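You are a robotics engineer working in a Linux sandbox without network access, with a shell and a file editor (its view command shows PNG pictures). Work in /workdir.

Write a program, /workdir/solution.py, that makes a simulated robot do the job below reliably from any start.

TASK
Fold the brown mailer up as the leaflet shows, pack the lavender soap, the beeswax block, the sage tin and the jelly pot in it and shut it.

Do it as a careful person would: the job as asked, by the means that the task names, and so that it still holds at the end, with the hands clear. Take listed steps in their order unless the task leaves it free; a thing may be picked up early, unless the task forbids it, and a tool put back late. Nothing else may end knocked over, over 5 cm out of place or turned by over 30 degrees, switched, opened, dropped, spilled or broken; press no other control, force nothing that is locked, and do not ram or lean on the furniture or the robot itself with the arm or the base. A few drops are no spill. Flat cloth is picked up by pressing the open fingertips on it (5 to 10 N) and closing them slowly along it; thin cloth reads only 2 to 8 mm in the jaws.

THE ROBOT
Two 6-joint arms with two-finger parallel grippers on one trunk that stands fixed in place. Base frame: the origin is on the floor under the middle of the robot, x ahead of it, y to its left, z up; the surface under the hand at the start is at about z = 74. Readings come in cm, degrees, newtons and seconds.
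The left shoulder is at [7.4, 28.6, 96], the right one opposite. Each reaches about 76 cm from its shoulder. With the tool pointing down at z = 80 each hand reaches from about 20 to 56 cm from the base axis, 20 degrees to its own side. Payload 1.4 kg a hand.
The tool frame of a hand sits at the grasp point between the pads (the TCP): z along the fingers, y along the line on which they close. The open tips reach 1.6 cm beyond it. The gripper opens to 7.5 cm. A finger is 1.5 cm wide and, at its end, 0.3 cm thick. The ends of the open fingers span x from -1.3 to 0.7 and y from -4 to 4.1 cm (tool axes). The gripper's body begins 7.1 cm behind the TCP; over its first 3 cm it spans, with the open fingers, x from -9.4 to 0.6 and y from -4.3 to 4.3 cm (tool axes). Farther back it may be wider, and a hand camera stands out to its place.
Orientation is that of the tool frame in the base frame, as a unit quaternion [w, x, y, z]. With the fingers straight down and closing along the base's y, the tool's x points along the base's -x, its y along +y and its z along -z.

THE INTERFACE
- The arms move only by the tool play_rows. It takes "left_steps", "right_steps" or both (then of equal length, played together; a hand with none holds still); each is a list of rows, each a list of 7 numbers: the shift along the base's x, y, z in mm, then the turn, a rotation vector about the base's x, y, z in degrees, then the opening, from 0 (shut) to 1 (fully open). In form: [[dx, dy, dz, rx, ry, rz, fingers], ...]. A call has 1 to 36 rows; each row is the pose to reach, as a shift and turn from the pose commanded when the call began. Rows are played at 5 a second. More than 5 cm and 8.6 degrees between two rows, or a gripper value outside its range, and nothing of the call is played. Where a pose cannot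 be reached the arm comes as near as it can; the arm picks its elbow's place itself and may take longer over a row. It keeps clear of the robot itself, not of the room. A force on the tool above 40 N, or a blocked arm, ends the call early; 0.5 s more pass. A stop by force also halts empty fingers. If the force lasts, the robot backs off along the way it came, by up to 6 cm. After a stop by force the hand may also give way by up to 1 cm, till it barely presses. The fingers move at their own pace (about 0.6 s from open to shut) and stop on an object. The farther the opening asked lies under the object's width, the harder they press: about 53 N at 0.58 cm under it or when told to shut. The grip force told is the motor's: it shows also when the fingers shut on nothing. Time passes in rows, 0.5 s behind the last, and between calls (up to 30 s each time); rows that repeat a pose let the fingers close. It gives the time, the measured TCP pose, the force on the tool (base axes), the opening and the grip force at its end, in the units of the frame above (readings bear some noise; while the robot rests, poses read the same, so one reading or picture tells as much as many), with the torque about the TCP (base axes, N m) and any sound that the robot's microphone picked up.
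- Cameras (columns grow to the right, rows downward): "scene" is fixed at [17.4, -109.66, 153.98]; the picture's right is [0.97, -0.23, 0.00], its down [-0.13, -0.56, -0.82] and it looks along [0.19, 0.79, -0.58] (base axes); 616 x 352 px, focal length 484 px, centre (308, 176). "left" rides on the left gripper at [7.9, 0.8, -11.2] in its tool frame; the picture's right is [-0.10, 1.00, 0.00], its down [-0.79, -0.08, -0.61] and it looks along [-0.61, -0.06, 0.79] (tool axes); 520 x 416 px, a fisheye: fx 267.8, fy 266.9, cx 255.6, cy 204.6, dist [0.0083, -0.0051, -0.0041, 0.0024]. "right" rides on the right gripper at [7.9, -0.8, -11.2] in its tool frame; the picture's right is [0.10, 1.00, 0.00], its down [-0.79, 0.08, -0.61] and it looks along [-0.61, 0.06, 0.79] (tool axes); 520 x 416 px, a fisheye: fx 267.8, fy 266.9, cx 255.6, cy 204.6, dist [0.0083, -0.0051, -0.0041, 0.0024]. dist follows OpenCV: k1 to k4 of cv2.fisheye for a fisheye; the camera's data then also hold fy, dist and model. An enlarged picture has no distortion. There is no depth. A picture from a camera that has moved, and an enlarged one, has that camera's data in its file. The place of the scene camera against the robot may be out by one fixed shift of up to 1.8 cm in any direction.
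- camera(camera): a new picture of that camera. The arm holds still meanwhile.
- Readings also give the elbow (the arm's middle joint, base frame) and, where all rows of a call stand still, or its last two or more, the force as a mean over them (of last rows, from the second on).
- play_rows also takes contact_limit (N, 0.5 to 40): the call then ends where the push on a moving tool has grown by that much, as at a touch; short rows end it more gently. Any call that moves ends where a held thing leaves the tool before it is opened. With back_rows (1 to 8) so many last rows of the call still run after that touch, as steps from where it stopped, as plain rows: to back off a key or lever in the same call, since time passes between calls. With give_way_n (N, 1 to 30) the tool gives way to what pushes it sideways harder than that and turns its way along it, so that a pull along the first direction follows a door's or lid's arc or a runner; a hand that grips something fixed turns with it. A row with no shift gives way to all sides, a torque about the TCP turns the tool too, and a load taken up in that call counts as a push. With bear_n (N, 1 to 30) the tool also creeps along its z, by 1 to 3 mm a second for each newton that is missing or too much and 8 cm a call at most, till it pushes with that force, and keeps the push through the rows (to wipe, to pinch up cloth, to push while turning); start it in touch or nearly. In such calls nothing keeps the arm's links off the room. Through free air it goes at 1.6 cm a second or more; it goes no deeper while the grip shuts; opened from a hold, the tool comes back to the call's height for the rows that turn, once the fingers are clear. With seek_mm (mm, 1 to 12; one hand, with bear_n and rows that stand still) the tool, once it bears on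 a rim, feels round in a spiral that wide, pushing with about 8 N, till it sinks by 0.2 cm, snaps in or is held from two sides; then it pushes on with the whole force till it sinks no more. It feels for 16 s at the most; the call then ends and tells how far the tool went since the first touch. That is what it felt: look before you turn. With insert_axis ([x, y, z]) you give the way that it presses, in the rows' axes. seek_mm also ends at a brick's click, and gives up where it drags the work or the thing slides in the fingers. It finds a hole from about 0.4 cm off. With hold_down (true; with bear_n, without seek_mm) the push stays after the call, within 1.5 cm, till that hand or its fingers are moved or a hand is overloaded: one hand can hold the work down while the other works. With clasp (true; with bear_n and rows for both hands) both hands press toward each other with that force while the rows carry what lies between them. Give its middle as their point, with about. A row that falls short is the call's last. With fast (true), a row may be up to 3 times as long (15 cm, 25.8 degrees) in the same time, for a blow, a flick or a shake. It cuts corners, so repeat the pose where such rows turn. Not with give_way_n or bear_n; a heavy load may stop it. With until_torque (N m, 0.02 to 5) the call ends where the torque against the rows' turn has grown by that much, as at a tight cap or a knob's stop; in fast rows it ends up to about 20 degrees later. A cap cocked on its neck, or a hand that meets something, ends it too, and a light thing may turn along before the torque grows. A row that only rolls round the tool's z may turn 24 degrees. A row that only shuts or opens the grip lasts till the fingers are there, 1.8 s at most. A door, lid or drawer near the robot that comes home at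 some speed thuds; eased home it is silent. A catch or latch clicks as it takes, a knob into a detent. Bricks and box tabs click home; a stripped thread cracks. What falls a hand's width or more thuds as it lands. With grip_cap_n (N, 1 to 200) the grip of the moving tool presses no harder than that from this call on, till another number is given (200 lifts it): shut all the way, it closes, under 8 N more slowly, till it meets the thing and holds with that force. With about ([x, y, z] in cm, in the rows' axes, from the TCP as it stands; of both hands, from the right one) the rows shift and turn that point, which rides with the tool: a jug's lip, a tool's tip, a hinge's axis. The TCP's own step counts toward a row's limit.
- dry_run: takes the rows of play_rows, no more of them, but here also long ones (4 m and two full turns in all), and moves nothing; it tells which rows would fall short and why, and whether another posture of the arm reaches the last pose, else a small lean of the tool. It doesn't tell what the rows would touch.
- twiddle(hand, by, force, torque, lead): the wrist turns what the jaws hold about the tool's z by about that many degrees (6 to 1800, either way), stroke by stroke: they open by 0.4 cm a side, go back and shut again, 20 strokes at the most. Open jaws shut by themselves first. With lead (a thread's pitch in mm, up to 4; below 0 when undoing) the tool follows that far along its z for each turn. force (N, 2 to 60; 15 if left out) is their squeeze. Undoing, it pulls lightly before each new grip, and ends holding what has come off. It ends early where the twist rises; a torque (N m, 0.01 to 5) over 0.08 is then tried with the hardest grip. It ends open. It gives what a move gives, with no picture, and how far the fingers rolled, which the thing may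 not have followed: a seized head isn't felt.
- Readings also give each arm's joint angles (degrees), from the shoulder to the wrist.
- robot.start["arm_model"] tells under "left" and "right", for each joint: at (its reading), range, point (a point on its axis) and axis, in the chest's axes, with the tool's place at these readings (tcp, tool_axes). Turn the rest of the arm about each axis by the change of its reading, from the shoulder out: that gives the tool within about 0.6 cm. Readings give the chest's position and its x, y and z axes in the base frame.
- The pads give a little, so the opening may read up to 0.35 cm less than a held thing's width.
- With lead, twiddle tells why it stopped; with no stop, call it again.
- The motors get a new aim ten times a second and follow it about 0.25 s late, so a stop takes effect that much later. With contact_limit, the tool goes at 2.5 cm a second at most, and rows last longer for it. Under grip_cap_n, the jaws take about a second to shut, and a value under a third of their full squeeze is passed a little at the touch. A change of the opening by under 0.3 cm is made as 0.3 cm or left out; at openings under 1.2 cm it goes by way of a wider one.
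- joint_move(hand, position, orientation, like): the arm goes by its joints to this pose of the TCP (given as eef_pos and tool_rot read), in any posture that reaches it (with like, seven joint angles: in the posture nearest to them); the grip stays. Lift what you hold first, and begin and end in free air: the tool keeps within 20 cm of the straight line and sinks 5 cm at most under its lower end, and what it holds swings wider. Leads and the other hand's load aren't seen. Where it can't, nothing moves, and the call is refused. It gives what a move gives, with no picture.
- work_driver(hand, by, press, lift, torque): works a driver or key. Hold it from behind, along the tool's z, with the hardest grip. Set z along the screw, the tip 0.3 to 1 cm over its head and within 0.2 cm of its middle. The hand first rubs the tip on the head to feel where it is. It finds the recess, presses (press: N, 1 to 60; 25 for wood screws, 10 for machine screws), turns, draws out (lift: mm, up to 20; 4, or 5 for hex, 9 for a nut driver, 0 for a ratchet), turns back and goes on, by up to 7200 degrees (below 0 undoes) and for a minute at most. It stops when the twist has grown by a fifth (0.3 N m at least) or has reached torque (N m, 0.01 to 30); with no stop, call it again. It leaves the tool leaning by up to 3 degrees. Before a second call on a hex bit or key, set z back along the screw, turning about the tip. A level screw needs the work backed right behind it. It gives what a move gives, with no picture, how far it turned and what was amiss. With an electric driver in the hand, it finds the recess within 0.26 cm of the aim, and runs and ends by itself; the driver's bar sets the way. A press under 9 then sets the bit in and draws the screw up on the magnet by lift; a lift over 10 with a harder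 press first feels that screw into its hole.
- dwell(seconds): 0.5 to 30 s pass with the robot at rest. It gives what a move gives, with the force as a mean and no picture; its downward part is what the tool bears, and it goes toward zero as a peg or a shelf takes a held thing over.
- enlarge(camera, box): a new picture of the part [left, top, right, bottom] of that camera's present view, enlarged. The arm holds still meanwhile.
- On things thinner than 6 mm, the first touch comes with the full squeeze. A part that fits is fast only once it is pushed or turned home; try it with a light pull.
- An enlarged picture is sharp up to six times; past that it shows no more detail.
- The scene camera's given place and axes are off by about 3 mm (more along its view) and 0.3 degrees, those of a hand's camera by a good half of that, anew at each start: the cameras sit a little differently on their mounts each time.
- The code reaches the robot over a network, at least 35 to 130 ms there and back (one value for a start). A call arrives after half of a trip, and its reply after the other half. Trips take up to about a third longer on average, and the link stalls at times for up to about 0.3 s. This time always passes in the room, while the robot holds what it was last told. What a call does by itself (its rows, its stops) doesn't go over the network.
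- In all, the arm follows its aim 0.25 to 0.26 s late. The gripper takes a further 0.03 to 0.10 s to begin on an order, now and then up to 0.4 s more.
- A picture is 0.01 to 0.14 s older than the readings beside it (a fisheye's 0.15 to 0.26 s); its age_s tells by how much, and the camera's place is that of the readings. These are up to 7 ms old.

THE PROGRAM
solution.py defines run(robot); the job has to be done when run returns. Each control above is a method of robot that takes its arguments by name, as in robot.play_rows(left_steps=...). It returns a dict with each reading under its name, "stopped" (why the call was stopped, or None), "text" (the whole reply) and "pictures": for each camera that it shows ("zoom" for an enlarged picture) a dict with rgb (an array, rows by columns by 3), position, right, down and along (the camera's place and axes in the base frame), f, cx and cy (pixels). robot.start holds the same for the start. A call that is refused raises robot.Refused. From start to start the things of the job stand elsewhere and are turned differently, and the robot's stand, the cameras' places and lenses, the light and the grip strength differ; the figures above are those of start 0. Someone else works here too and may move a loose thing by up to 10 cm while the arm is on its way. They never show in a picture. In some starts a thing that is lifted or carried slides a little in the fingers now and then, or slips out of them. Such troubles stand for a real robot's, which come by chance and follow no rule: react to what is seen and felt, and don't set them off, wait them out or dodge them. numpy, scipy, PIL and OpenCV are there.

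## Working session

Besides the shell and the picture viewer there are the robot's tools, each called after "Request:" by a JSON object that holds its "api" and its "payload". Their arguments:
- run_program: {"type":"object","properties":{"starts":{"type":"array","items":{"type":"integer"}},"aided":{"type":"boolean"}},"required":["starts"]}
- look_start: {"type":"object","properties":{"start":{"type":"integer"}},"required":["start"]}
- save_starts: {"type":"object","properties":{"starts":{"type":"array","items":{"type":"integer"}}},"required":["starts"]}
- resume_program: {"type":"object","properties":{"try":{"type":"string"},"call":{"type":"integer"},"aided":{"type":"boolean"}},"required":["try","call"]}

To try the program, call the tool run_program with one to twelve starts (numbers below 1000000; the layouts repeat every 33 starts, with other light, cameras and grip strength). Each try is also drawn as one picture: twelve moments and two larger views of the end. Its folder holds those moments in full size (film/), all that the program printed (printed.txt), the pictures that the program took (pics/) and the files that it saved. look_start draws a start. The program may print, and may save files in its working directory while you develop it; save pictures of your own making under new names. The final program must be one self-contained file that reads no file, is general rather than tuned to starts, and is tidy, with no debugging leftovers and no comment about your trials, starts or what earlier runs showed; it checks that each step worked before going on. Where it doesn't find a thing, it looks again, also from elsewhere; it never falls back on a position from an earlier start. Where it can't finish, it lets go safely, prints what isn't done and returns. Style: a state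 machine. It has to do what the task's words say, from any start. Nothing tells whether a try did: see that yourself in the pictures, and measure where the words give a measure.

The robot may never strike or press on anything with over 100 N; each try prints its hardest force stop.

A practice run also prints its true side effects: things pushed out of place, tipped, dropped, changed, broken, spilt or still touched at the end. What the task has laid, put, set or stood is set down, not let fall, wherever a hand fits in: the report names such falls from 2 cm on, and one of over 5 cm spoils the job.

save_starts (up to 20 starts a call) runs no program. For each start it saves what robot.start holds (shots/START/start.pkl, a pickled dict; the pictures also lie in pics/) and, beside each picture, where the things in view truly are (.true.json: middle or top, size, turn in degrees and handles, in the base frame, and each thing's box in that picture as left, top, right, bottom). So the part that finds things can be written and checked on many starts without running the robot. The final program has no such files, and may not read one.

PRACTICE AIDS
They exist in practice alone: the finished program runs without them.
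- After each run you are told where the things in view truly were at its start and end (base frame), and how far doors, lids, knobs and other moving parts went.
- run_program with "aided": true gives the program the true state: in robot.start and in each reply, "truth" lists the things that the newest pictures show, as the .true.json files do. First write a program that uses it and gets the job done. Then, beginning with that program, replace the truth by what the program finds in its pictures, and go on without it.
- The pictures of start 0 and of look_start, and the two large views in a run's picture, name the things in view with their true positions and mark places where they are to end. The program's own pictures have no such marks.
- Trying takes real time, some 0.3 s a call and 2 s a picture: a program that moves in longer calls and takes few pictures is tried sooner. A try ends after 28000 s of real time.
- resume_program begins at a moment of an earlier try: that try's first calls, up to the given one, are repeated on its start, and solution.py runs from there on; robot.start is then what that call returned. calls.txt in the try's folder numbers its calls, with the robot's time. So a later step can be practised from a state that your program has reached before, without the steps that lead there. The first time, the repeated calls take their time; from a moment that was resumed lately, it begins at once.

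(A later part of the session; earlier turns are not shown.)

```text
truly, at the start (base frame, cm): brown mailer middle [37.8, -1.9, 74.1], turned -125.0 degrees; lavender soap middle [34.5, -32.6, 75.2], turned 110.0 degrees; brown mailer inside top [38.1, -2.1, 74.3], turned -125.0 degrees; beeswax block middle [43.1, 35.4, 75.0], turned -176.0 degrees; sage tin middle [30.9, 23.4, 75.2], turned 98.0 degrees; jelly pot middle [24.4, -24.9, 75.9], turned -116.0 degrees; brown mailer right back ear middle [38.2, -17.2, 74.1], turned to 0.0 degrees (shut 90.0, open 0.0); brown mailer right wall top middle [28.2, -15.4, 74.1], turned to 0.0 degrees (shut 90.0, open 0.0); brown mailer right outer wall middle [30.3, -12.5, 74.1], turned to 0.0 degrees (shut 90.0, open 0.0); brown mailer right inner wall middle [26.3, -18.2, 74.1], turned to 0.0 degrees (shut 90.0, open 0.0); brown mailer left front ear middle [37.3, 13.4, 74.1], turned to -0.0 degrees (shut 90.0, open 0.0); brown mailer right lid wing middle [46.5, -21.6, 74.1], turned to 0.0 degrees (shut 90.0, open 0.0); brown mailer front wall middle [30.2, 3.4, 74.1], turned to 0.0 degrees (shut 90.0, open 0.0); brown mailer back wall middle [45.4, -7.3, 74.1], turned to -0.0 degrees (shut 90.0, open 0.0); brown mailer right front ear middle [23.2, -6.6, 74.1], turned to -0.0 degrees (shut 90.0, open 0.0); brown mailer left outer wall middle [45.3, 8.7, 74.1], turned to 0.0 degrees (shut 90.0, open 0.0)
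truly, at the end (base frame, cm): brown mailer middle [39.6, 0.8, 74.1], turned -93.0 degrees; brown mailer left wall top middle [40.1, 10.3, 80.5], turned to 85.5 degrees (shut 90.0, open 0.0); brown mailer right wall top middle [39.1, -8.7, 80.5], turned to 88.0 degrees (shut 90.0, open 0.0); brown mailer left outer wall middle [40.1, 10.6, 77.3], turned to 89.6 degrees (shut 90.0, open 0.0); brown mailer right outer wall middle [39.1, -9.1, 77.3], turned to 89.6 degrees (shut 90.0, open 0.0); brown mailer left lid wing middle [40.0, 9.5, 77.9], turned to 89.3 degrees (shut 90.0, open 0.0); brown mailer left inner wall middle [40.0, 9.9, 77.4], turned to 93.8 degrees (shut 90.0, open 0.0); brown mailer right inner wall middle [39.2, -8.4, 77.4], turned to 91.3 degrees (shut 90.0, open 0.0); brown mailer lid middle [39.6, 0.8, 80.2], turned to 90.8 degrees (shut 90.0, open 0.0); brown mailer front wall middle [33.4, 1.1, 77.3], turned to 89.2 degrees (shut 90.0, open 0.0); brown mailer back wall middle [45.7, 0.5, 77.3], turned to 91.1 degrees (shut 90.0, open 0.0)
truly, parts that move: brown mailer right back ear turns from 90 (shut) to 0 (open) degrees: 0 at the start, -19.8 to 148.8 on the way, 89.5 at the end; brown mailer right wall top turns from 90 (shut) to 0 (open) degrees: 0 at the start, 0 to 92.8 on the way, 88 at the end; brown mailer right outer wall turns from 90 (shut) to 0 (open) degrees: 0 at the start, -0.7 to 90.5 on the way, 89.6 at the end; brown mailer right inner wall turns from 90 (shut) to 0 (open) degrees: 0 at the start, 0 to 111.3 on the way, 91.3 at the end; brown mailer left front ear turns from 90 (shut) to 0 (open) degrees: -0 at the start, -25.8 to 156.9 on the way, 89.5 at the end; brown mailer right lid wing turns from 90 (shut) to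 0 (open) degrees: 0 at the start, -2.3 to 151.2 on the way, 90.4 at the end; brown mailer front wall turns from 90 (shut) to 0 (open) degrees: 0 at the start, 0 to 147.1 on the way, 89.2 at the end; brown mailer back wall turns from 90 (shut) to 0 (open) degrees: -0 at the start, -0.1 to 91.2 on the way, 91.1 at the end
clear: the sage tin is not where it was

start 153: the program ran to its end; ended at 2158 s after 964 calls; force stops 0; side effects: none; picture: runs/103_start153/film.png
truly, at the start (base frame, cm): brown mailer middle [45.7, -14.9, 74.1], turned -117.0 degrees; lavender soap middle [50.7, -41.8, 75.2], turned 169.0 degrees; brown mailer inside top [46.1, -15.1, 74.3], turned -117.0 degrees; beeswax block middle [52.4, 15.4, 75.0], turned 147.0 degrees; sage tin middle [56.3, 24.7, 75.2], turned 17.0 degrees; jelly pot middle [40.0, -42.9, 75.9], turned -82.0 degrees; brown mailer right wall top middle [38.1, -29.5, 74.1], turned to 0.0 degrees (shut 90.0, open 0.0); brown mailer right inner wall middle [36.6, -32.6, 74.1], turned to 0.0 degrees (shut 90.0, open 0.0); brown mailer right outer wall middle [39.7, -26.4, 74.1], turned to 0.0 degrees (shut 90.0, open 0.0); brown mailer right front ear middle [31.9, -21.6, 74.1], turned to -0.0 degrees (shut 90.0, open 0.0); brown mailer right back ear middle [48.2, -30.0, 74.1], turned to 0.0 degrees (shut 90.0, open 0.0); brown mailer front wall middle [37.5, -10.6, 74.1], turned to 0.0 degrees (shut 90.0, open 0.0); brown mailer back wall middle [54.0, -19.2, 74.1], turned to -0.0 degrees (shut 90.0, open 0.0); brown mailer right lid wing middle [57.1, -33.2, 74.1], turned to 0.0 degrees (shut 90.0, open 0.0); brown mailer lid middle [62.1, -23.4, 74.1], turned to -0.0 degrees (shut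 90.0, open 0.0); brown mailer left front ear middle [43.2, 0.2, 74.1], turned to -0.0 degrees (shut 90.0, open 0.0)
truly, at the end (base frame, cm): brown mailer middle [40.4, -0.5, 74.1], turned -95.0 degrees; brown mailer right wall top middle [39.6, -10.0, 80.5], turned to 89.6 degrees (shut 90.0, open 0.0); brown mailer left wall top middle [41.3, 9.0, 80.4], turned to 93.7 degrees (shut 90.0, open 0.0); brown mailer right outer wall middle [39.5, -10.3, 77.3], turned to 89.6 degrees (shut 90.0, open 0.0); brown mailer right inner wall middle [39.6, -9.6, 77.4], turned to 89.8 degrees (shut 90.0, open 0.0); brown mailer left outer wall middle [41.3, 9.3, 77.3], turned to 89.6 degrees (shut 90.0, open 0.0); brown mailer left inner wall middle [41.3, 8.6, 77.3], turned to 85.7 degrees (shut 90.0, open 0.0); brown mailer left lid wing middle [41.2, 8.1, 77.9], turned to 91.6 degrees (shut 90.0, open 0.0); brown mailer front wall middle [34.3, 0.1, 77.3], turned to 89.2 degrees (shut 90.0, open 0.0); brown mailer lid middle [40.5, -0.5, 80.2], turned to 91.0 degrees (shut 90.0, open 0.0); brown mailer back wall middle [46.5, -1.0, 77.3], turned to 91.2 degrees (shut 90.0, open 0.0)
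truly, parts that move: brown mailer right wall top turns from 90 (shut) to 0 (open) degrees: 0 at the start, 0 to 94.5 on the way, 89.6 at the end; brown mailer right inner wall turns from 90 (shut) to 0 (open) degrees: 0 at the start, 0 to 111.2 on the way, 89.8 at the end; brown mailer right outer wall turns from 90 (shut) to 0 (open) degrees: 0 at the start, -3.3 to 90.4 on the way, 89.6 at the end; brown mailer right front ear turns from 90 (shut) to 0 (open) degrees: -0 at the start, -27.8 to 161.2 on the way, 89.5 at the end; brown mailer right back ear turns from 90 (shut) to 0 (open) degrees: 0 at the start, -22.8 to 149.7 on the way, 89.6 at the end; brown mailer front wall turns from 90 (shut) to 0 (open) degrees: 0 at the start, 0 to 148.3 on the way, 89.2 at the end; brown mailer back wall turns from 90 (shut) to 0 (open) degrees: -0 at the start, -0 to 92.2 on the way, 91.2 at the end; brown mailer right lid wing turns from 90 (shut) to 0 (open) degrees: 0 at the start, -1.9 to 151.8 on the way, 89.1 at the end
clear: the jelly pot is not where it was
back_wall: the left hand slid off the mailer
back_wall: the left hand slid off the mailer

start 156: the program ran to its end; ended at 2094 s after 997 calls; force stops 0; side effects: none; picture: runs/103_start156/film.png
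truly, at the start (base frame, cm): brown mailer middle [32.3, -7.1, 74.1], turned -105.0 degrees; lavender soap middle [50.0, -34.2, 75.2], turned -73.0 degrees; brown mailer inside top [32.6, -7.2, 74.3], turned -105.0 degrees; beeswax block middle [52.1, 13.0, 75.0], turned -91.0 degrees; sage tin middle [30.9, 20.8, 75.2], turned 70.0 degrees; jelly pot middle [40.8, -39.5, 75.9], turned -67.0 degrees; brown mailer left front ear middle [26.7, 7.1, 74.1], turned to -0.0 degrees (shut 90.0, open 0.0); brown mailer front wall middle [23.3, -4.6, 74.1], turned to 0.0 degrees (shut 90.0, open 0.0); brown mailer left outer wall middle [35.7, 5.4, 74.1], turned to 0.0 degrees (shut 90.0, open 0.0); brown mailer right inner wall middle [27.0, -26.3, 74.1], turned to 0.0 degrees (shut 90.0, open 0.0); brown mailer right wall top middle [27.9, -23.0, 74.1], turned to 0.0 degrees (shut 90.0, open 0.0); brown mailer left wall top middle [36.6, 8.8, 74.1], turned to 0.0 degrees (shut 90.0, open 0.0); brown mailer right outer wall middle [28.8, -19.6, 74.1], turned to 0.0 degrees (shut 90.0, open 0.0); brown mailer left inner wall middle [37.5, 12.1, 74.1], turned to 0.0 degrees (shut 90.0, open 0.0); brown mailer right back ear middle [37.9, -21.3, 74.1], turned to 0.0 degrees (shut 90.0, open 0.0); brown mailer right front ear middle [20.2, -16.5, 74.1], turned to -0.0 degrees (shut 90.0, open 0.0)
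truly, at the end (base frame, cm): brown mailer middle [39.8, 0.6, 74.1], turned -90.0 degrees; lavender soap middle [39.5, 7.3, 75.5], turned 0.0 degrees; brown mailer inside top [40.2, 0.6, 74.3], turned -90.0 degrees; beeswax block middle [40.4, 3.5, 75.3], turned 0.0 degrees; sage tin middle [37.8, -0.6, 75.5], turned -106.0 degrees; jelly pot middle [43.7, -0.2, 76.2], turned -29.0 degrees; brown mailer left wall top middle [39.8, 10.1, 80.5], turned to 88.0 degrees (shut 90.0, open 0.0); brown mailer right wall top middle [39.9, -8.9, 80.4], turned to 92.2 degrees (shut 90.0, open 0.0); brown mailer left lid wing middle [47.6, 9.4, 86.8], turned to 88.6 degrees (shut 90.0, open 0.0); brown mailer right lid wing middle [47.7, -8.0, 86.8], turned to 91.6 degrees (shut 90.0, open 0.0); brown mailer right outer wall middle [39.9, -9.3, 77.3], turned to 89.6 degrees (shut 90.0, open 0.0); brown mailer left outer wall middle [39.8, 10.4, 77.3], turned to 89.6 degrees (shut 90.0, open 0.0); brown mailer right inner wall middle [39.9, -8.6, 77.3], turned to 87.1 degrees (shut 90.0, open 0.0); brown mailer left inner wall middle [39.8, 9.7, 77.4], turned to 91.4 degrees (shut 90.0, open 0.0); brown mailer front wall middle [33.7, 0.5, 77.3], turned to 90.4 degrees (shut 90.0, open 0.0); brown mailer tuck flap middle [51.0, 0.7, 92.3], turned to 77.8 degrees (shut 90.0, open 0.0)
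truly, parts that move: brown mailer left front ear turns from 90 (shut) to 0 (open) degrees: -0 at the start, -58.7 to 156.4 on the way, 89.5 at the end; brown mailer front wall turns from 90 (shut) to 0 (open) degrees: 0 at the start, 0 to 156.3 on the way, 90.4 at the end; brown mailer left outer wall turns from 90 (shut) to 0 (open) degrees: 0 at the start, -0.2 to 90.4 on the way, 89.6 at the end; brown mailer right inner wall turns from 90 (shut) to 0 (open) degrees: 0 at the start, 0 to 100.9 on the way, 87.1 at the end; brown mailer right wall top turns from 90 (shut) to 0 (open) degrees: 0 at the start, 0 to 94.9 on the way, 92.2 at the end; brown mailer left wall top turns from 90 (shut) to 0 (open) degrees: 0 at the start, 0 to 91.1 on the way, 88 at the end; brown mailer right outer wall turns from 90 (shut) to 0 (open) degrees: 0 at the start, 0 to 90.4 on the way, 89.6 at the end; brown mailer left inner wall turns from 90 (shut) to 0 (open) degrees: 0 at the start, 0 to 105.9 on the way, 91.4 at the end
shut: the tuck flap does not fold under
shut: the mailer is not where it was
shut: the left hand finds no room
shut: the left hand finds no room
shut: the left hand finds no room
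shut: the left hand finds no room
shut: the left hand finds no room
shut: the left hand finds no room
Not done: shut

start 159: the program ran to its end; ended at 1810 s after 811 calls; force stops 0; side effects: none; picture: runs/103_start159/film.png
truly, at the start (base frame, cm): brown mailer middle [32.3, 0.7, 74.1], turned -101.0 degrees; lavender soap middle [44.3, -35.4, 75.2], turned -164.0 degrees; brown mailer inside top [32.7, 0.6, 74.3], turned -101.0 degrees; beeswax block middle [51.8, 25.1, 75.0], turned -120.0 degrees; sage tin middle [35.3, 31.7, 75.2], turned 155.0 degrees; jelly pot middle [64.8, -23.0, 75.9], turned -119.0 degrees; brown mailer left wall top middle [35.5, 16.9, 74.1], turned to 0.0 degrees (shut 90.0, open 0.0); brown mailer left outer wall middle [34.8, 13.5, 74.1], turned to 0.0 degrees (shut 90.0, open 0.0); brown mailer left inner wall middle [36.2, 20.2, 74.1], turned to 0.0 degrees (shut 90.0, open 0.0); brown mailer left back ear middle [43.7, 10.9, 74.1], turned to 0.0 degrees (shut 90.0, open 0.0); brown mailer left front ear middle [25.7, 14.5, 74.1], turned to -0.0 degrees (shut 90.0, open 0.0); brown mailer right outer wall middle [29.8, -12.0, 74.1], turned to 0.0 degrees (shut 90.0, open 0.0); brown mailer right wall top middle [29.1, -15.5, 74.1], turned to 0.0 degrees (shut 90.0, open 0.0); brown mailer right inner wall middle [28.4, -18.8, 74.1], turned to 0.0 degrees (shut 90.0, open 0.0); brown mailer right back ear middle [38.9, -13.1, 74.1], turned to 0.0 degrees (shut 90.0, open 0.0); brown mailer right front ear middle [20.9, -9.5, 74.1], turned to -0.0 degrees (shut 90.0, open 0.0)
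truly, at the end (base frame, cm): brown mailer middle [39.7, -0.4, 74.1], turned -91.0 degrees; brown mailer right wall top middle [39.5, -10.0, 80.5], turned to 87.4 degrees (shut 90.0, open 0.0); brown mailer left wall top middle [39.8, 9.1, 80.5], turned to 85.9 degrees (shut 90.0, open 0.0); brown mailer right outer wall middle [39.5, -10.3, 77.3], turned to 89.6 degrees (shut 90.0, open 0.0); brown mailer left outer wall middle [39.9, 9.4, 77.3], turned to 89.6 degrees (shut 90.0, open 0.0); brown mailer right inner wall middle [39.5, -9.6, 77.4], turned to 91.9 degrees (shut 90.0, open 0.0); brown mailer left inner wall middle [39.8, 8.7, 77.4], turned to 93.4 degrees (shut 90.0, open 0.0); brown mailer left lid wing middle [39.8, 8.3, 77.9], turned to 89.1 degrees (shut 90.0, open 0.0); brown mailer lid middle [39.7, -0.4, 80.2], turned to 91.0 degrees (shut 90.0, open 0.0); brown mailer front wall middle [33.5, -0.3, 77.3], turned to 89.2 degrees (shut 90.0, open 0.0); brown mailer back wall middle [45.7, -0.6, 77.3], turned to 91.2 degrees (shut 90.0, open 0.0)
truly, parts that move: brown mailer left wall top turns from 90 (shut) to 0 (open) degrees: 0 at the start, 0 to 87.1 on the way, 85.9 at the end; brown mailer left outer wall turns from 90 (shut) to 0 (open) degrees: 0 at the start, -0.2 to 90.4 on the way, 89.6 at the end; brown mailer left inner wall turns from 90 (shut) to 0 (open) degrees: 0 at the start, 0 to 111 on the way, 93.4 at the end; brown mailer left back ear turns from 90 (shut) to 0 (open) degrees: 0 at the start, -18.6 to 143.4 on the way, 89.6 at the end; brown mailer left front ear turns from 90 (shut) to 0 (open) degrees: -0 at the start, -14.8 to 153.3 on the way, 89.5 at the end; brown mailer right outer wall turns from 90 (shut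) to 0 (open) degrees: 0 at the start, 0 to 90.3 on the way, 89.6 at the end; brown mailer right wall top turns from 90 (shut) to 0 (open) degrees: 0 at the start, 0 to 89.6 on the way, 87.4 at the end; brown mailer right inner wall turns from 90 (shut) to 0 (open) degrees: 0 at the start, 0 to 110.5 on the way, 91.9 at the end

start 163: the program ran to its end; ended at 1897 s after 847 calls; force stops 0; side effects: none; picture: runs/103_start163/film.png
truly, at the start (base frame, cm): brown mailer middle [39.2, 7.2, 74.1], turned -108.0 degrees; lavender soap middle [41.5, -29.5, 75.2], turned -27.0 degrees; brown mailer inside top [39.6, 7.0, 74.3], turned -108.0 degrees; beeswax block middle [50.0, 38.7, 75.0], turned 179.0 degrees; sage tin middle [59.4, 27.1, 75.2], turned 141.0 degrees; jelly pot middle [54.5, -28.8, 75.9], turned -14.0 degrees; brown mailer right front ear middle [26.6, -1.6, 74.1], turned to -0.0 degrees (shut 90.0, open 0.0); brown mailer right wall top middle [34.0, -8.5, 74.1], turned to 0.0 degrees (shut 90.0, open 0.0); brown mailer right outer wall middle [35.1, -5.2, 74.1], turned to 0.0 degrees (shut 90.0, open 0.0); brown mailer right inner wall middle [32.9, -11.7, 74.1], turned to 0.0 degrees (shut 90.0, open 0.0); brown mailer front wall middle [30.4, 10.1, 74.1], turned to 0.0 degrees (shut 90.0, open 0.0); brown mailer right back ear middle [44.0, -7.4, 74.1], turned to 0.0 degrees (shut 90.0, open 0.0); brown mailer back wall middle [48.0, 4.2, 74.1], turned to -0.0 degrees (shut 90.0, open 0.0); brown mailer right lid wing middle [53.3, -9.2, 74.1], turned to 0.0 degrees (shut 90.0, open 0.0); brown mailer left front ear middle [34.4, 21.7, 74.1], turned to -0.0 degrees (shut 90.0, open 0.0); brown mailer left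 outer wall middle [43.3, 19.5, 74.1], turned to 0.0 degrees (shut 90.0, open 0.0)
truly, at the end (base frame, cm): brown mailer middle [39.7, 0.6, 74.1], turned -91.0 degrees; brown mailer left wall top middle [39.9, 10.1, 80.5], turned to 81.0 degrees (shut 90.0, open 0.0); brown mailer right wall top middle [39.4, -8.9, 80.4], turned to 92.7 degrees (shut 90.0, open 0.0); brown mailer left front ear middle [36.5, 10.2, 77.2], turned to 89.5 degrees (shut 90.0, open 0.0); brown mailer right outer wall middle [39.4, -9.3, 77.3], turned to 89.6 degrees (shut 90.0, open 0.0); brown mailer left outer wall middle [39.9, 10.4, 77.3], turned to 89.6 degrees (shut 90.0, open 0.0); brown mailer left inner wall middle [39.9, 9.7, 77.5], turned to 98.2 degrees (shut 90.0, open 0.0); brown mailer right inner wall middle [39.5, -8.6, 77.3], turned to 86.6 degrees (shut 90.0, open 0.0); brown mailer left lid wing middle [39.9, 9.3, 77.9], turned to 90.1 degrees (shut 90.0, open 0.0); brown mailer lid middle [39.7, 0.6, 80.2], turned to 91.0 degrees (shut 90.0, open 0.0); brown mailer front wall middle [33.5, 0.7, 77.3], turned to 89.2 degrees (shut 90.0, open 0.0); brown mailer tuck flap middle [33.8, 0.7, 77.2], turned to 88.6 degrees (shut 90.0, open 0.0)
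truly, parts that move: brown mailer right front ear turns from 90 (shut) to 0 (open) degrees: -0 at the start, -19.6 to 165.2 on the way, 89.6 at the end; brown mailer right wall top turns from 90 (shut) to 0 (open) degrees: 0 at the start, 0 to 93.9 on the way, 92.7 at the end; brown mailer right outer wall turns from 90 (shut) to 0 (open) degrees: 0 at the start, -2.9 to 90.4 on the way, 89.6 at the end; brown mailer right inner wall turns from 90 (shut) to 0 (open) degrees: 0 at the start, 0 to 109.2 on the way, 86.6 at the end; brown mailer front wall turns from 90 (shut) to 0 (open) degrees: 0 at the start, 0 to 144.8 on the way, 89.2 at the end; brown mailer right back ear turns from 90 (shut) to 0 (open) degrees: 0 at the start, -24 to 150.8 on the way, 89.5 at the end; brown mailer back wall turns from 90 (shut) to 0 (open) degrees: -0 at the start, -0 to 91.9 on the way, 91.2 at the end; brown mailer right lid wing turns from 90 (shut) to 0 (open) degrees: 0 at the start, -4 to 150.4 on the way, 89.1 at the end
pack: the left hand did not get to [38.  -4.6 84.2]
pack: the sage tin is not in the fingers

start 164: the program ran to its end; ended at 1769 s after 778 calls; force stops 0; side effects: none; picture: runs/103_start164/film.png
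truly, at the start (base frame, cm): brown mailer middle [41.9, -7.7, 74.1], turned -76.0 degrees; lavender soap middle [63.1, -27.9, 75.2], turned 70.0 degrees; brown mailer inside top [42.3, -7.6, 74.3], turned -76.0 degrees; beeswax block middle [46.9, 23.9, 75.0], turned -37.0 degrees; sage tin middle [31.8, 28.9, 75.2], turned -6.0 degrees; jelly pot middle [39.0, -44.2, 75.9], turned -60.0 degrees; brown mailer left inner wall middle [37.2, 11.6, 74.1], turned to 0.0 degrees (shut 90.0, open 0.0); brown mailer left wall top middle [38.0, 8.3, 74.1], turned to 0.0 degrees (shut 90.0, open 0.0); brown mailer left front ear middle [30.1, 2.0, 74.1], turned to -0.0 degrees (shut 90.0, open 0.0); brown mailer left outer wall middle [38.8, 4.9, 74.1], turned to 0.0 degrees (shut 90.0, open 0.0); brown mailer left back ear middle [47.9, 6.4, 74.1], turned to 0.0 degrees (shut 90.0, open 0.0); brown mailer front wall middle [32.9, -9.9, 74.1], turned to 0.0 degrees (shut 90.0, open 0.0); brown mailer right front ear middle [35.9, -21.8, 74.1], turned to -0.0 degrees (shut 90.0, open 0.0); brown mailer right outer wall middle [45.0, -20.3, 74.1], turned to 0.0 degrees (shut 90.0, open 0.0); brown mailer back wall middle [51.0, -5.5, 74.1], turned to -0.0 degrees (shut 90.0, open 0.0); brown mailer right wall top middle [45.9, -23.7, 74.1], turned to 0.0 degrees (shut 90.0, open 0.0)
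truly, at the end (base frame, cm): brown mailer right wall top middle [39.7, -10.5, 80.5], turned to 90.1 degrees (shut 90.0, open 0.0); brown mailer left wall top middle [40.1, 8.5, 80.4], turned to 92.9 degrees (shut 90.0, open 0.0); brown mailer right outer wall middle [39.7, -10.8, 77.3], turned to 89.6 degrees (shut 90.0, open 0.0); brown mailer right inner wall middle [39.7, -10.1, 77.3], turned to 89.2 degrees (shut 90.0, open 0.0); brown mailer left outer wall middle [40.2, 8.9, 77.3], turned to 89.6 degrees (shut 90.0, open 0.0); brown mailer left inner wall middle [40.1, 8.2, 77.3], turned to 86.4 degrees (shut 90.0, open 0.0); brown mailer lid middle [39.9, -1.0, 80.2], turned to 91.0 degrees (shut 90.0, open 0.0); brown mailer front wall middle [33.7, -0.8, 77.3], turned to 89.2 degrees (shut 90.0, open 0.0); brown mailer tuck flap middle [34.0, -0.8, 77.2], turned to 88.6 degrees (shut 90.0, open 0.0); brown mailer back wall middle [46.0, -1.1, 77.3], turned to 91.2 degrees (shut 90.0, open 0.0)
truly, parts that move: brown mailer left inner wall turns from 90 (shut) to 0 (open) degrees: 0 at the start, 0 to 109.8 on the way, 86.4 at the end; brown mailer left wall top turns from 90 (shut) to 0 (open) degrees: 0 at the start, 0 to 94.1 on the way, 92.9 at the end; brown mailer left front ear turns from 90 (shut) to 0 (open) degrees: -0 at the start, -27.8 to 150.9 on the way, 89.5 at the end; brown mailer left outer wall turns from 90 (shut) to 0 (open) degrees: 0 at the start, -2.2 to 90.4 on the way, 89.6 at the end; brown mailer left back ear turns from 90 (shut) to 0 (open) degrees: 0 at the start, -27.8 to 150 on the way, 89.6 at the end; brown mailer front wall turns from 90 (shut) to 0 (open) degrees: 0 at the start, 0 to 148.1 on the way, 89.2 at the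 end; brown mailer right front ear turns from 90 (shut) to 0 (open) degrees: -0 at the start, -27.8 to 164.3 on the way, 89.5 at the end; brown mailer right outer wall turns from 90 (shut) to 0 (open) degrees: 0 at the start, 0 to 90.5 on the way, 89.6 at the end
clear: the left hand did not get to [48.  33.  78.4]
clear: the beeswax block is not in the fingers
```

View /workdir/runs/103_start156/film.png

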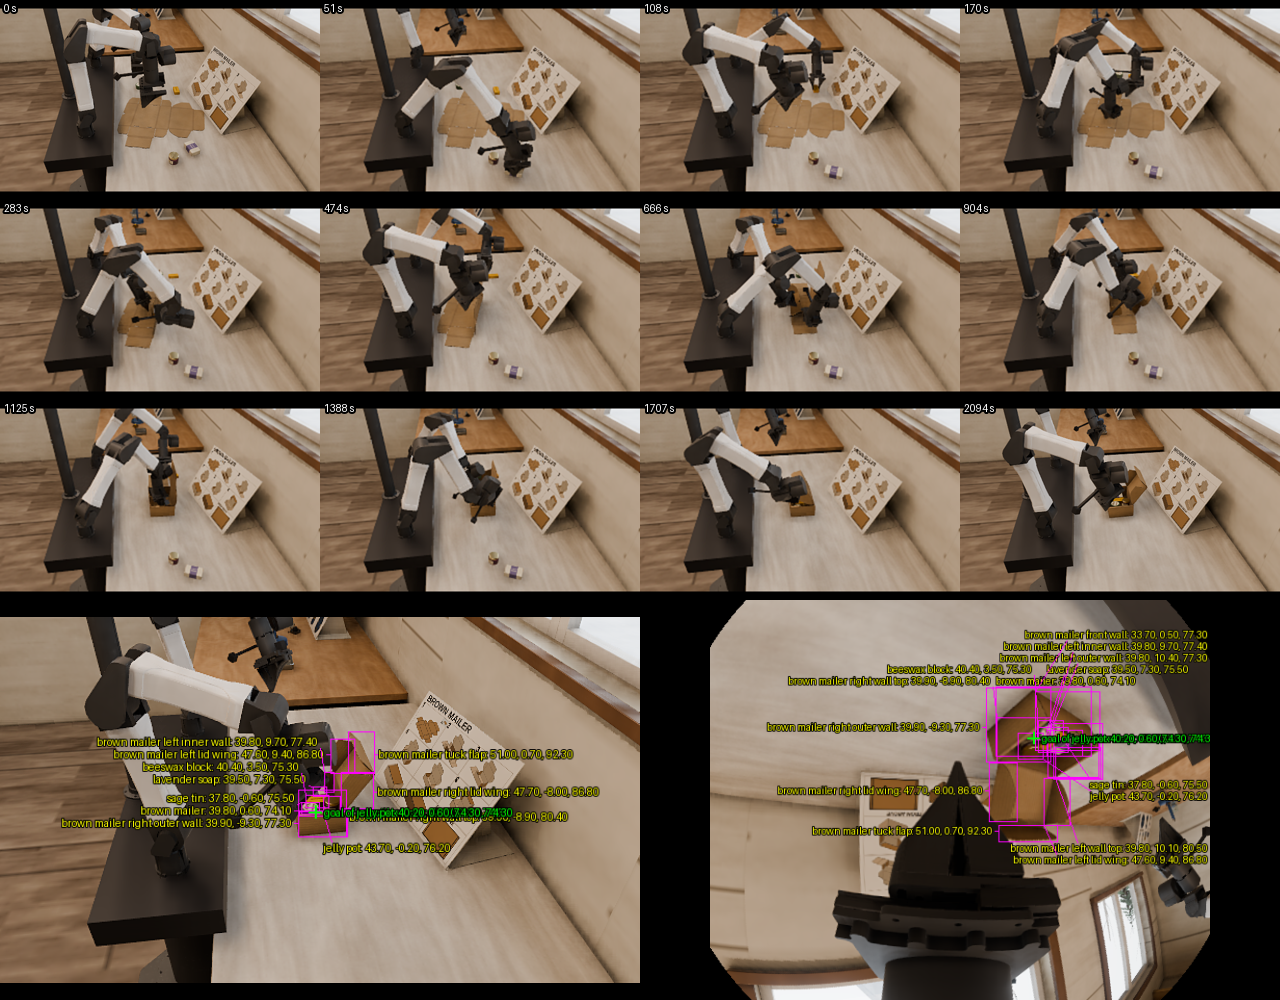

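```bash
cd /workdir/dev && cp -r src old/src_103; cp ../solution.py old/solution_103.py; cd ../runs/103_start156; ls; ls pics | wc -l; ls pics | grep png | tail -60 | tr '\n' ' '; tail -5 calls.txt | cut -c1-250; grep -n -i "stop" calls.txt | cut -c1-200 | head
```

```text
calls.txt
film
film.png
pics
printed.txt
solution.py
414
837_right.png 838_left.png 840_right.png 841_left.png 843_right.png 844_left.png 846_right.png 847_left.png 849_right.png 850_left.png 852_right.png 853_left.png 855_right.png 856_left.png 858_right.png 859_left.png 861_right.png 862_left.png 872_left.png 874_right.png 878_right.png 886_left.png 891_left.png 893_left.png 899_right.png 903_left.png 907_right.png 908_left.png 910_right.png 911_left.png 913_right.png 914_left.png 916_right.png 917_left.png 919_right.png 920_left.png 923_right.png 924_left.png 926_right.png 927_left.png 929_right.png 930_left.png 932_right.png 933_left.png 935_right.png 936_left.png 938_right.png 939_left.png 941_right.png 942_left.png 948_left.png 950_left.png 959_left.png 962_right.png 968_right.png 980_right.png 982_right.png 985_right.png 993_left.png 995_right.png 993 2085.1 s play_rows
994 2085.9 s joint_move
995 2087.5 s play_rows
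996 2090.3 s play_rows
997 2094.0 s play_rows
```

```bash
cd /workdir/dev && cat > mont.py <<'E'
import sys,glob,cv2,numpy as np
run=sys.argv[1]; ims=[]
for a in sys.argv[2:]:
    r,n=(a.split(':') if ':' in a else (run,a))
    f=glob.glob('/workdir/runs/%s/pics/%03d_*.png'%(r,int(n)))[0]; im=cv2.resize(cv2.imread(f),(390,312),interpolation=cv2.INTER_AREA)
    cv2.putText(im,(r[9:]+' ' if ':' in a else '')+f.split('/')[-1][:-4],(5,20),0,.6,(0,255,255),2); ims.append(im)
while len(ims)%4: ims.append(0*ims[0])
cv2.imwrite('m.png',np.vstack([np.hstack(ims[i:i+4]) for i in range(0,len(ims),4)]))
E
ls ../runs/103_start156/pics | grep png | tail -72 | head -13 | tr '\n' ' '; python3 mont.py 103_start156 837 843 849 852 855 858 861 862 872 874 878 886 891 893 899 903
```

```text
755_right.png 770_left.png 778_left.png 784_left.png 798_right.png 806_left.png 818_left.png 820_left.png 825_right.png 829_left.png 834_right.png 835_left.png 837_right.png 
```

View /workdir/dev/m.png

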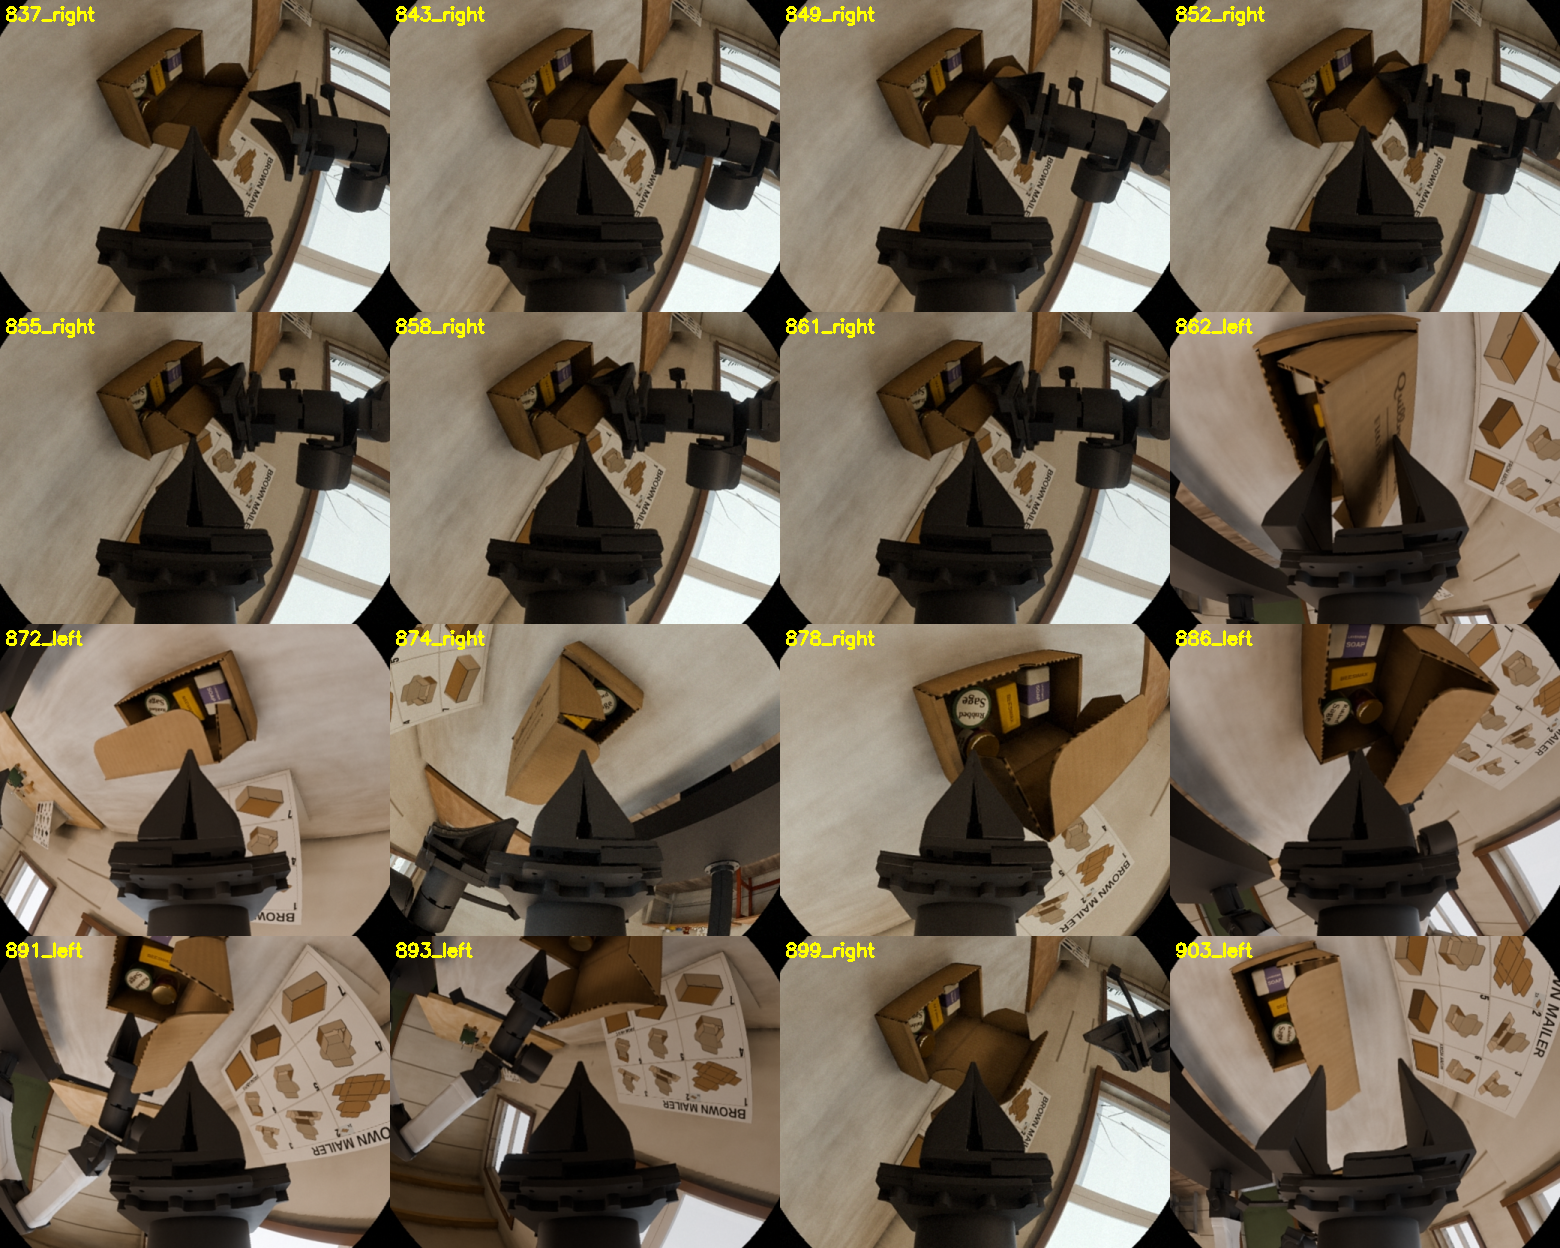

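```bash
cd /workdir/dev && python3 mont.py 103_start156 916 926 932 938 941 942 948 950 959 962 968 980 982 985 993 995; sed -n '940,952p' ../runs/103_start156/calls.txt
```

```text
940 1973.2 s play_rows
941 1976.8 s play_rows
942 1980.1 s play_rows
943 1980.2 s camera
944 1984.2 s play_rows
945 1984.3 s camera
946 1992.5 s play_rows
947 1993.3 s play_rows
948 1994.2 s play_rows
949 1995.0 s play_rows
950 1995.1 s camera
951 1996.4 s joint_move
952 1998.2 s play_rows
```

View /workdir/dev/m.png

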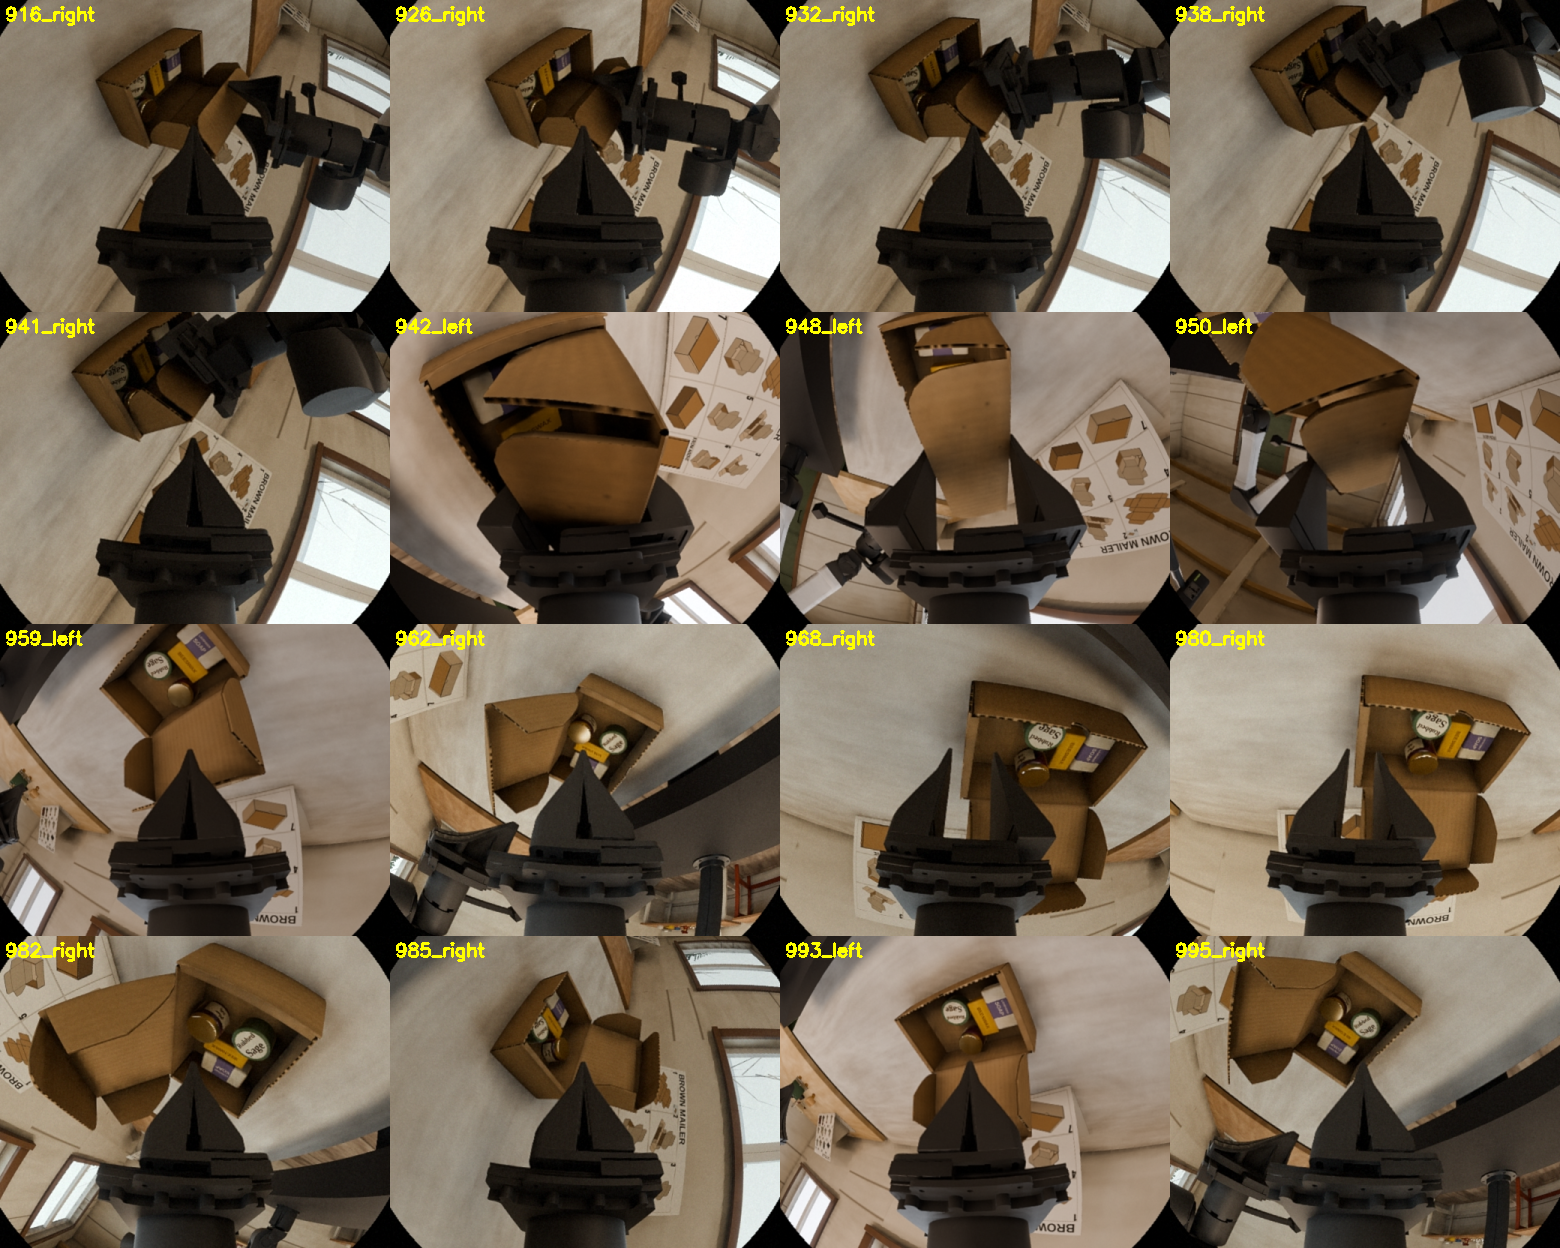

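Request:
{"api": "save_starts", "payload": {"starts": [156]}}

```text
shots/156: start.pkl, pics/000_scene.true.json, pics/000_right.true.json, pics/000_left.true.json
```

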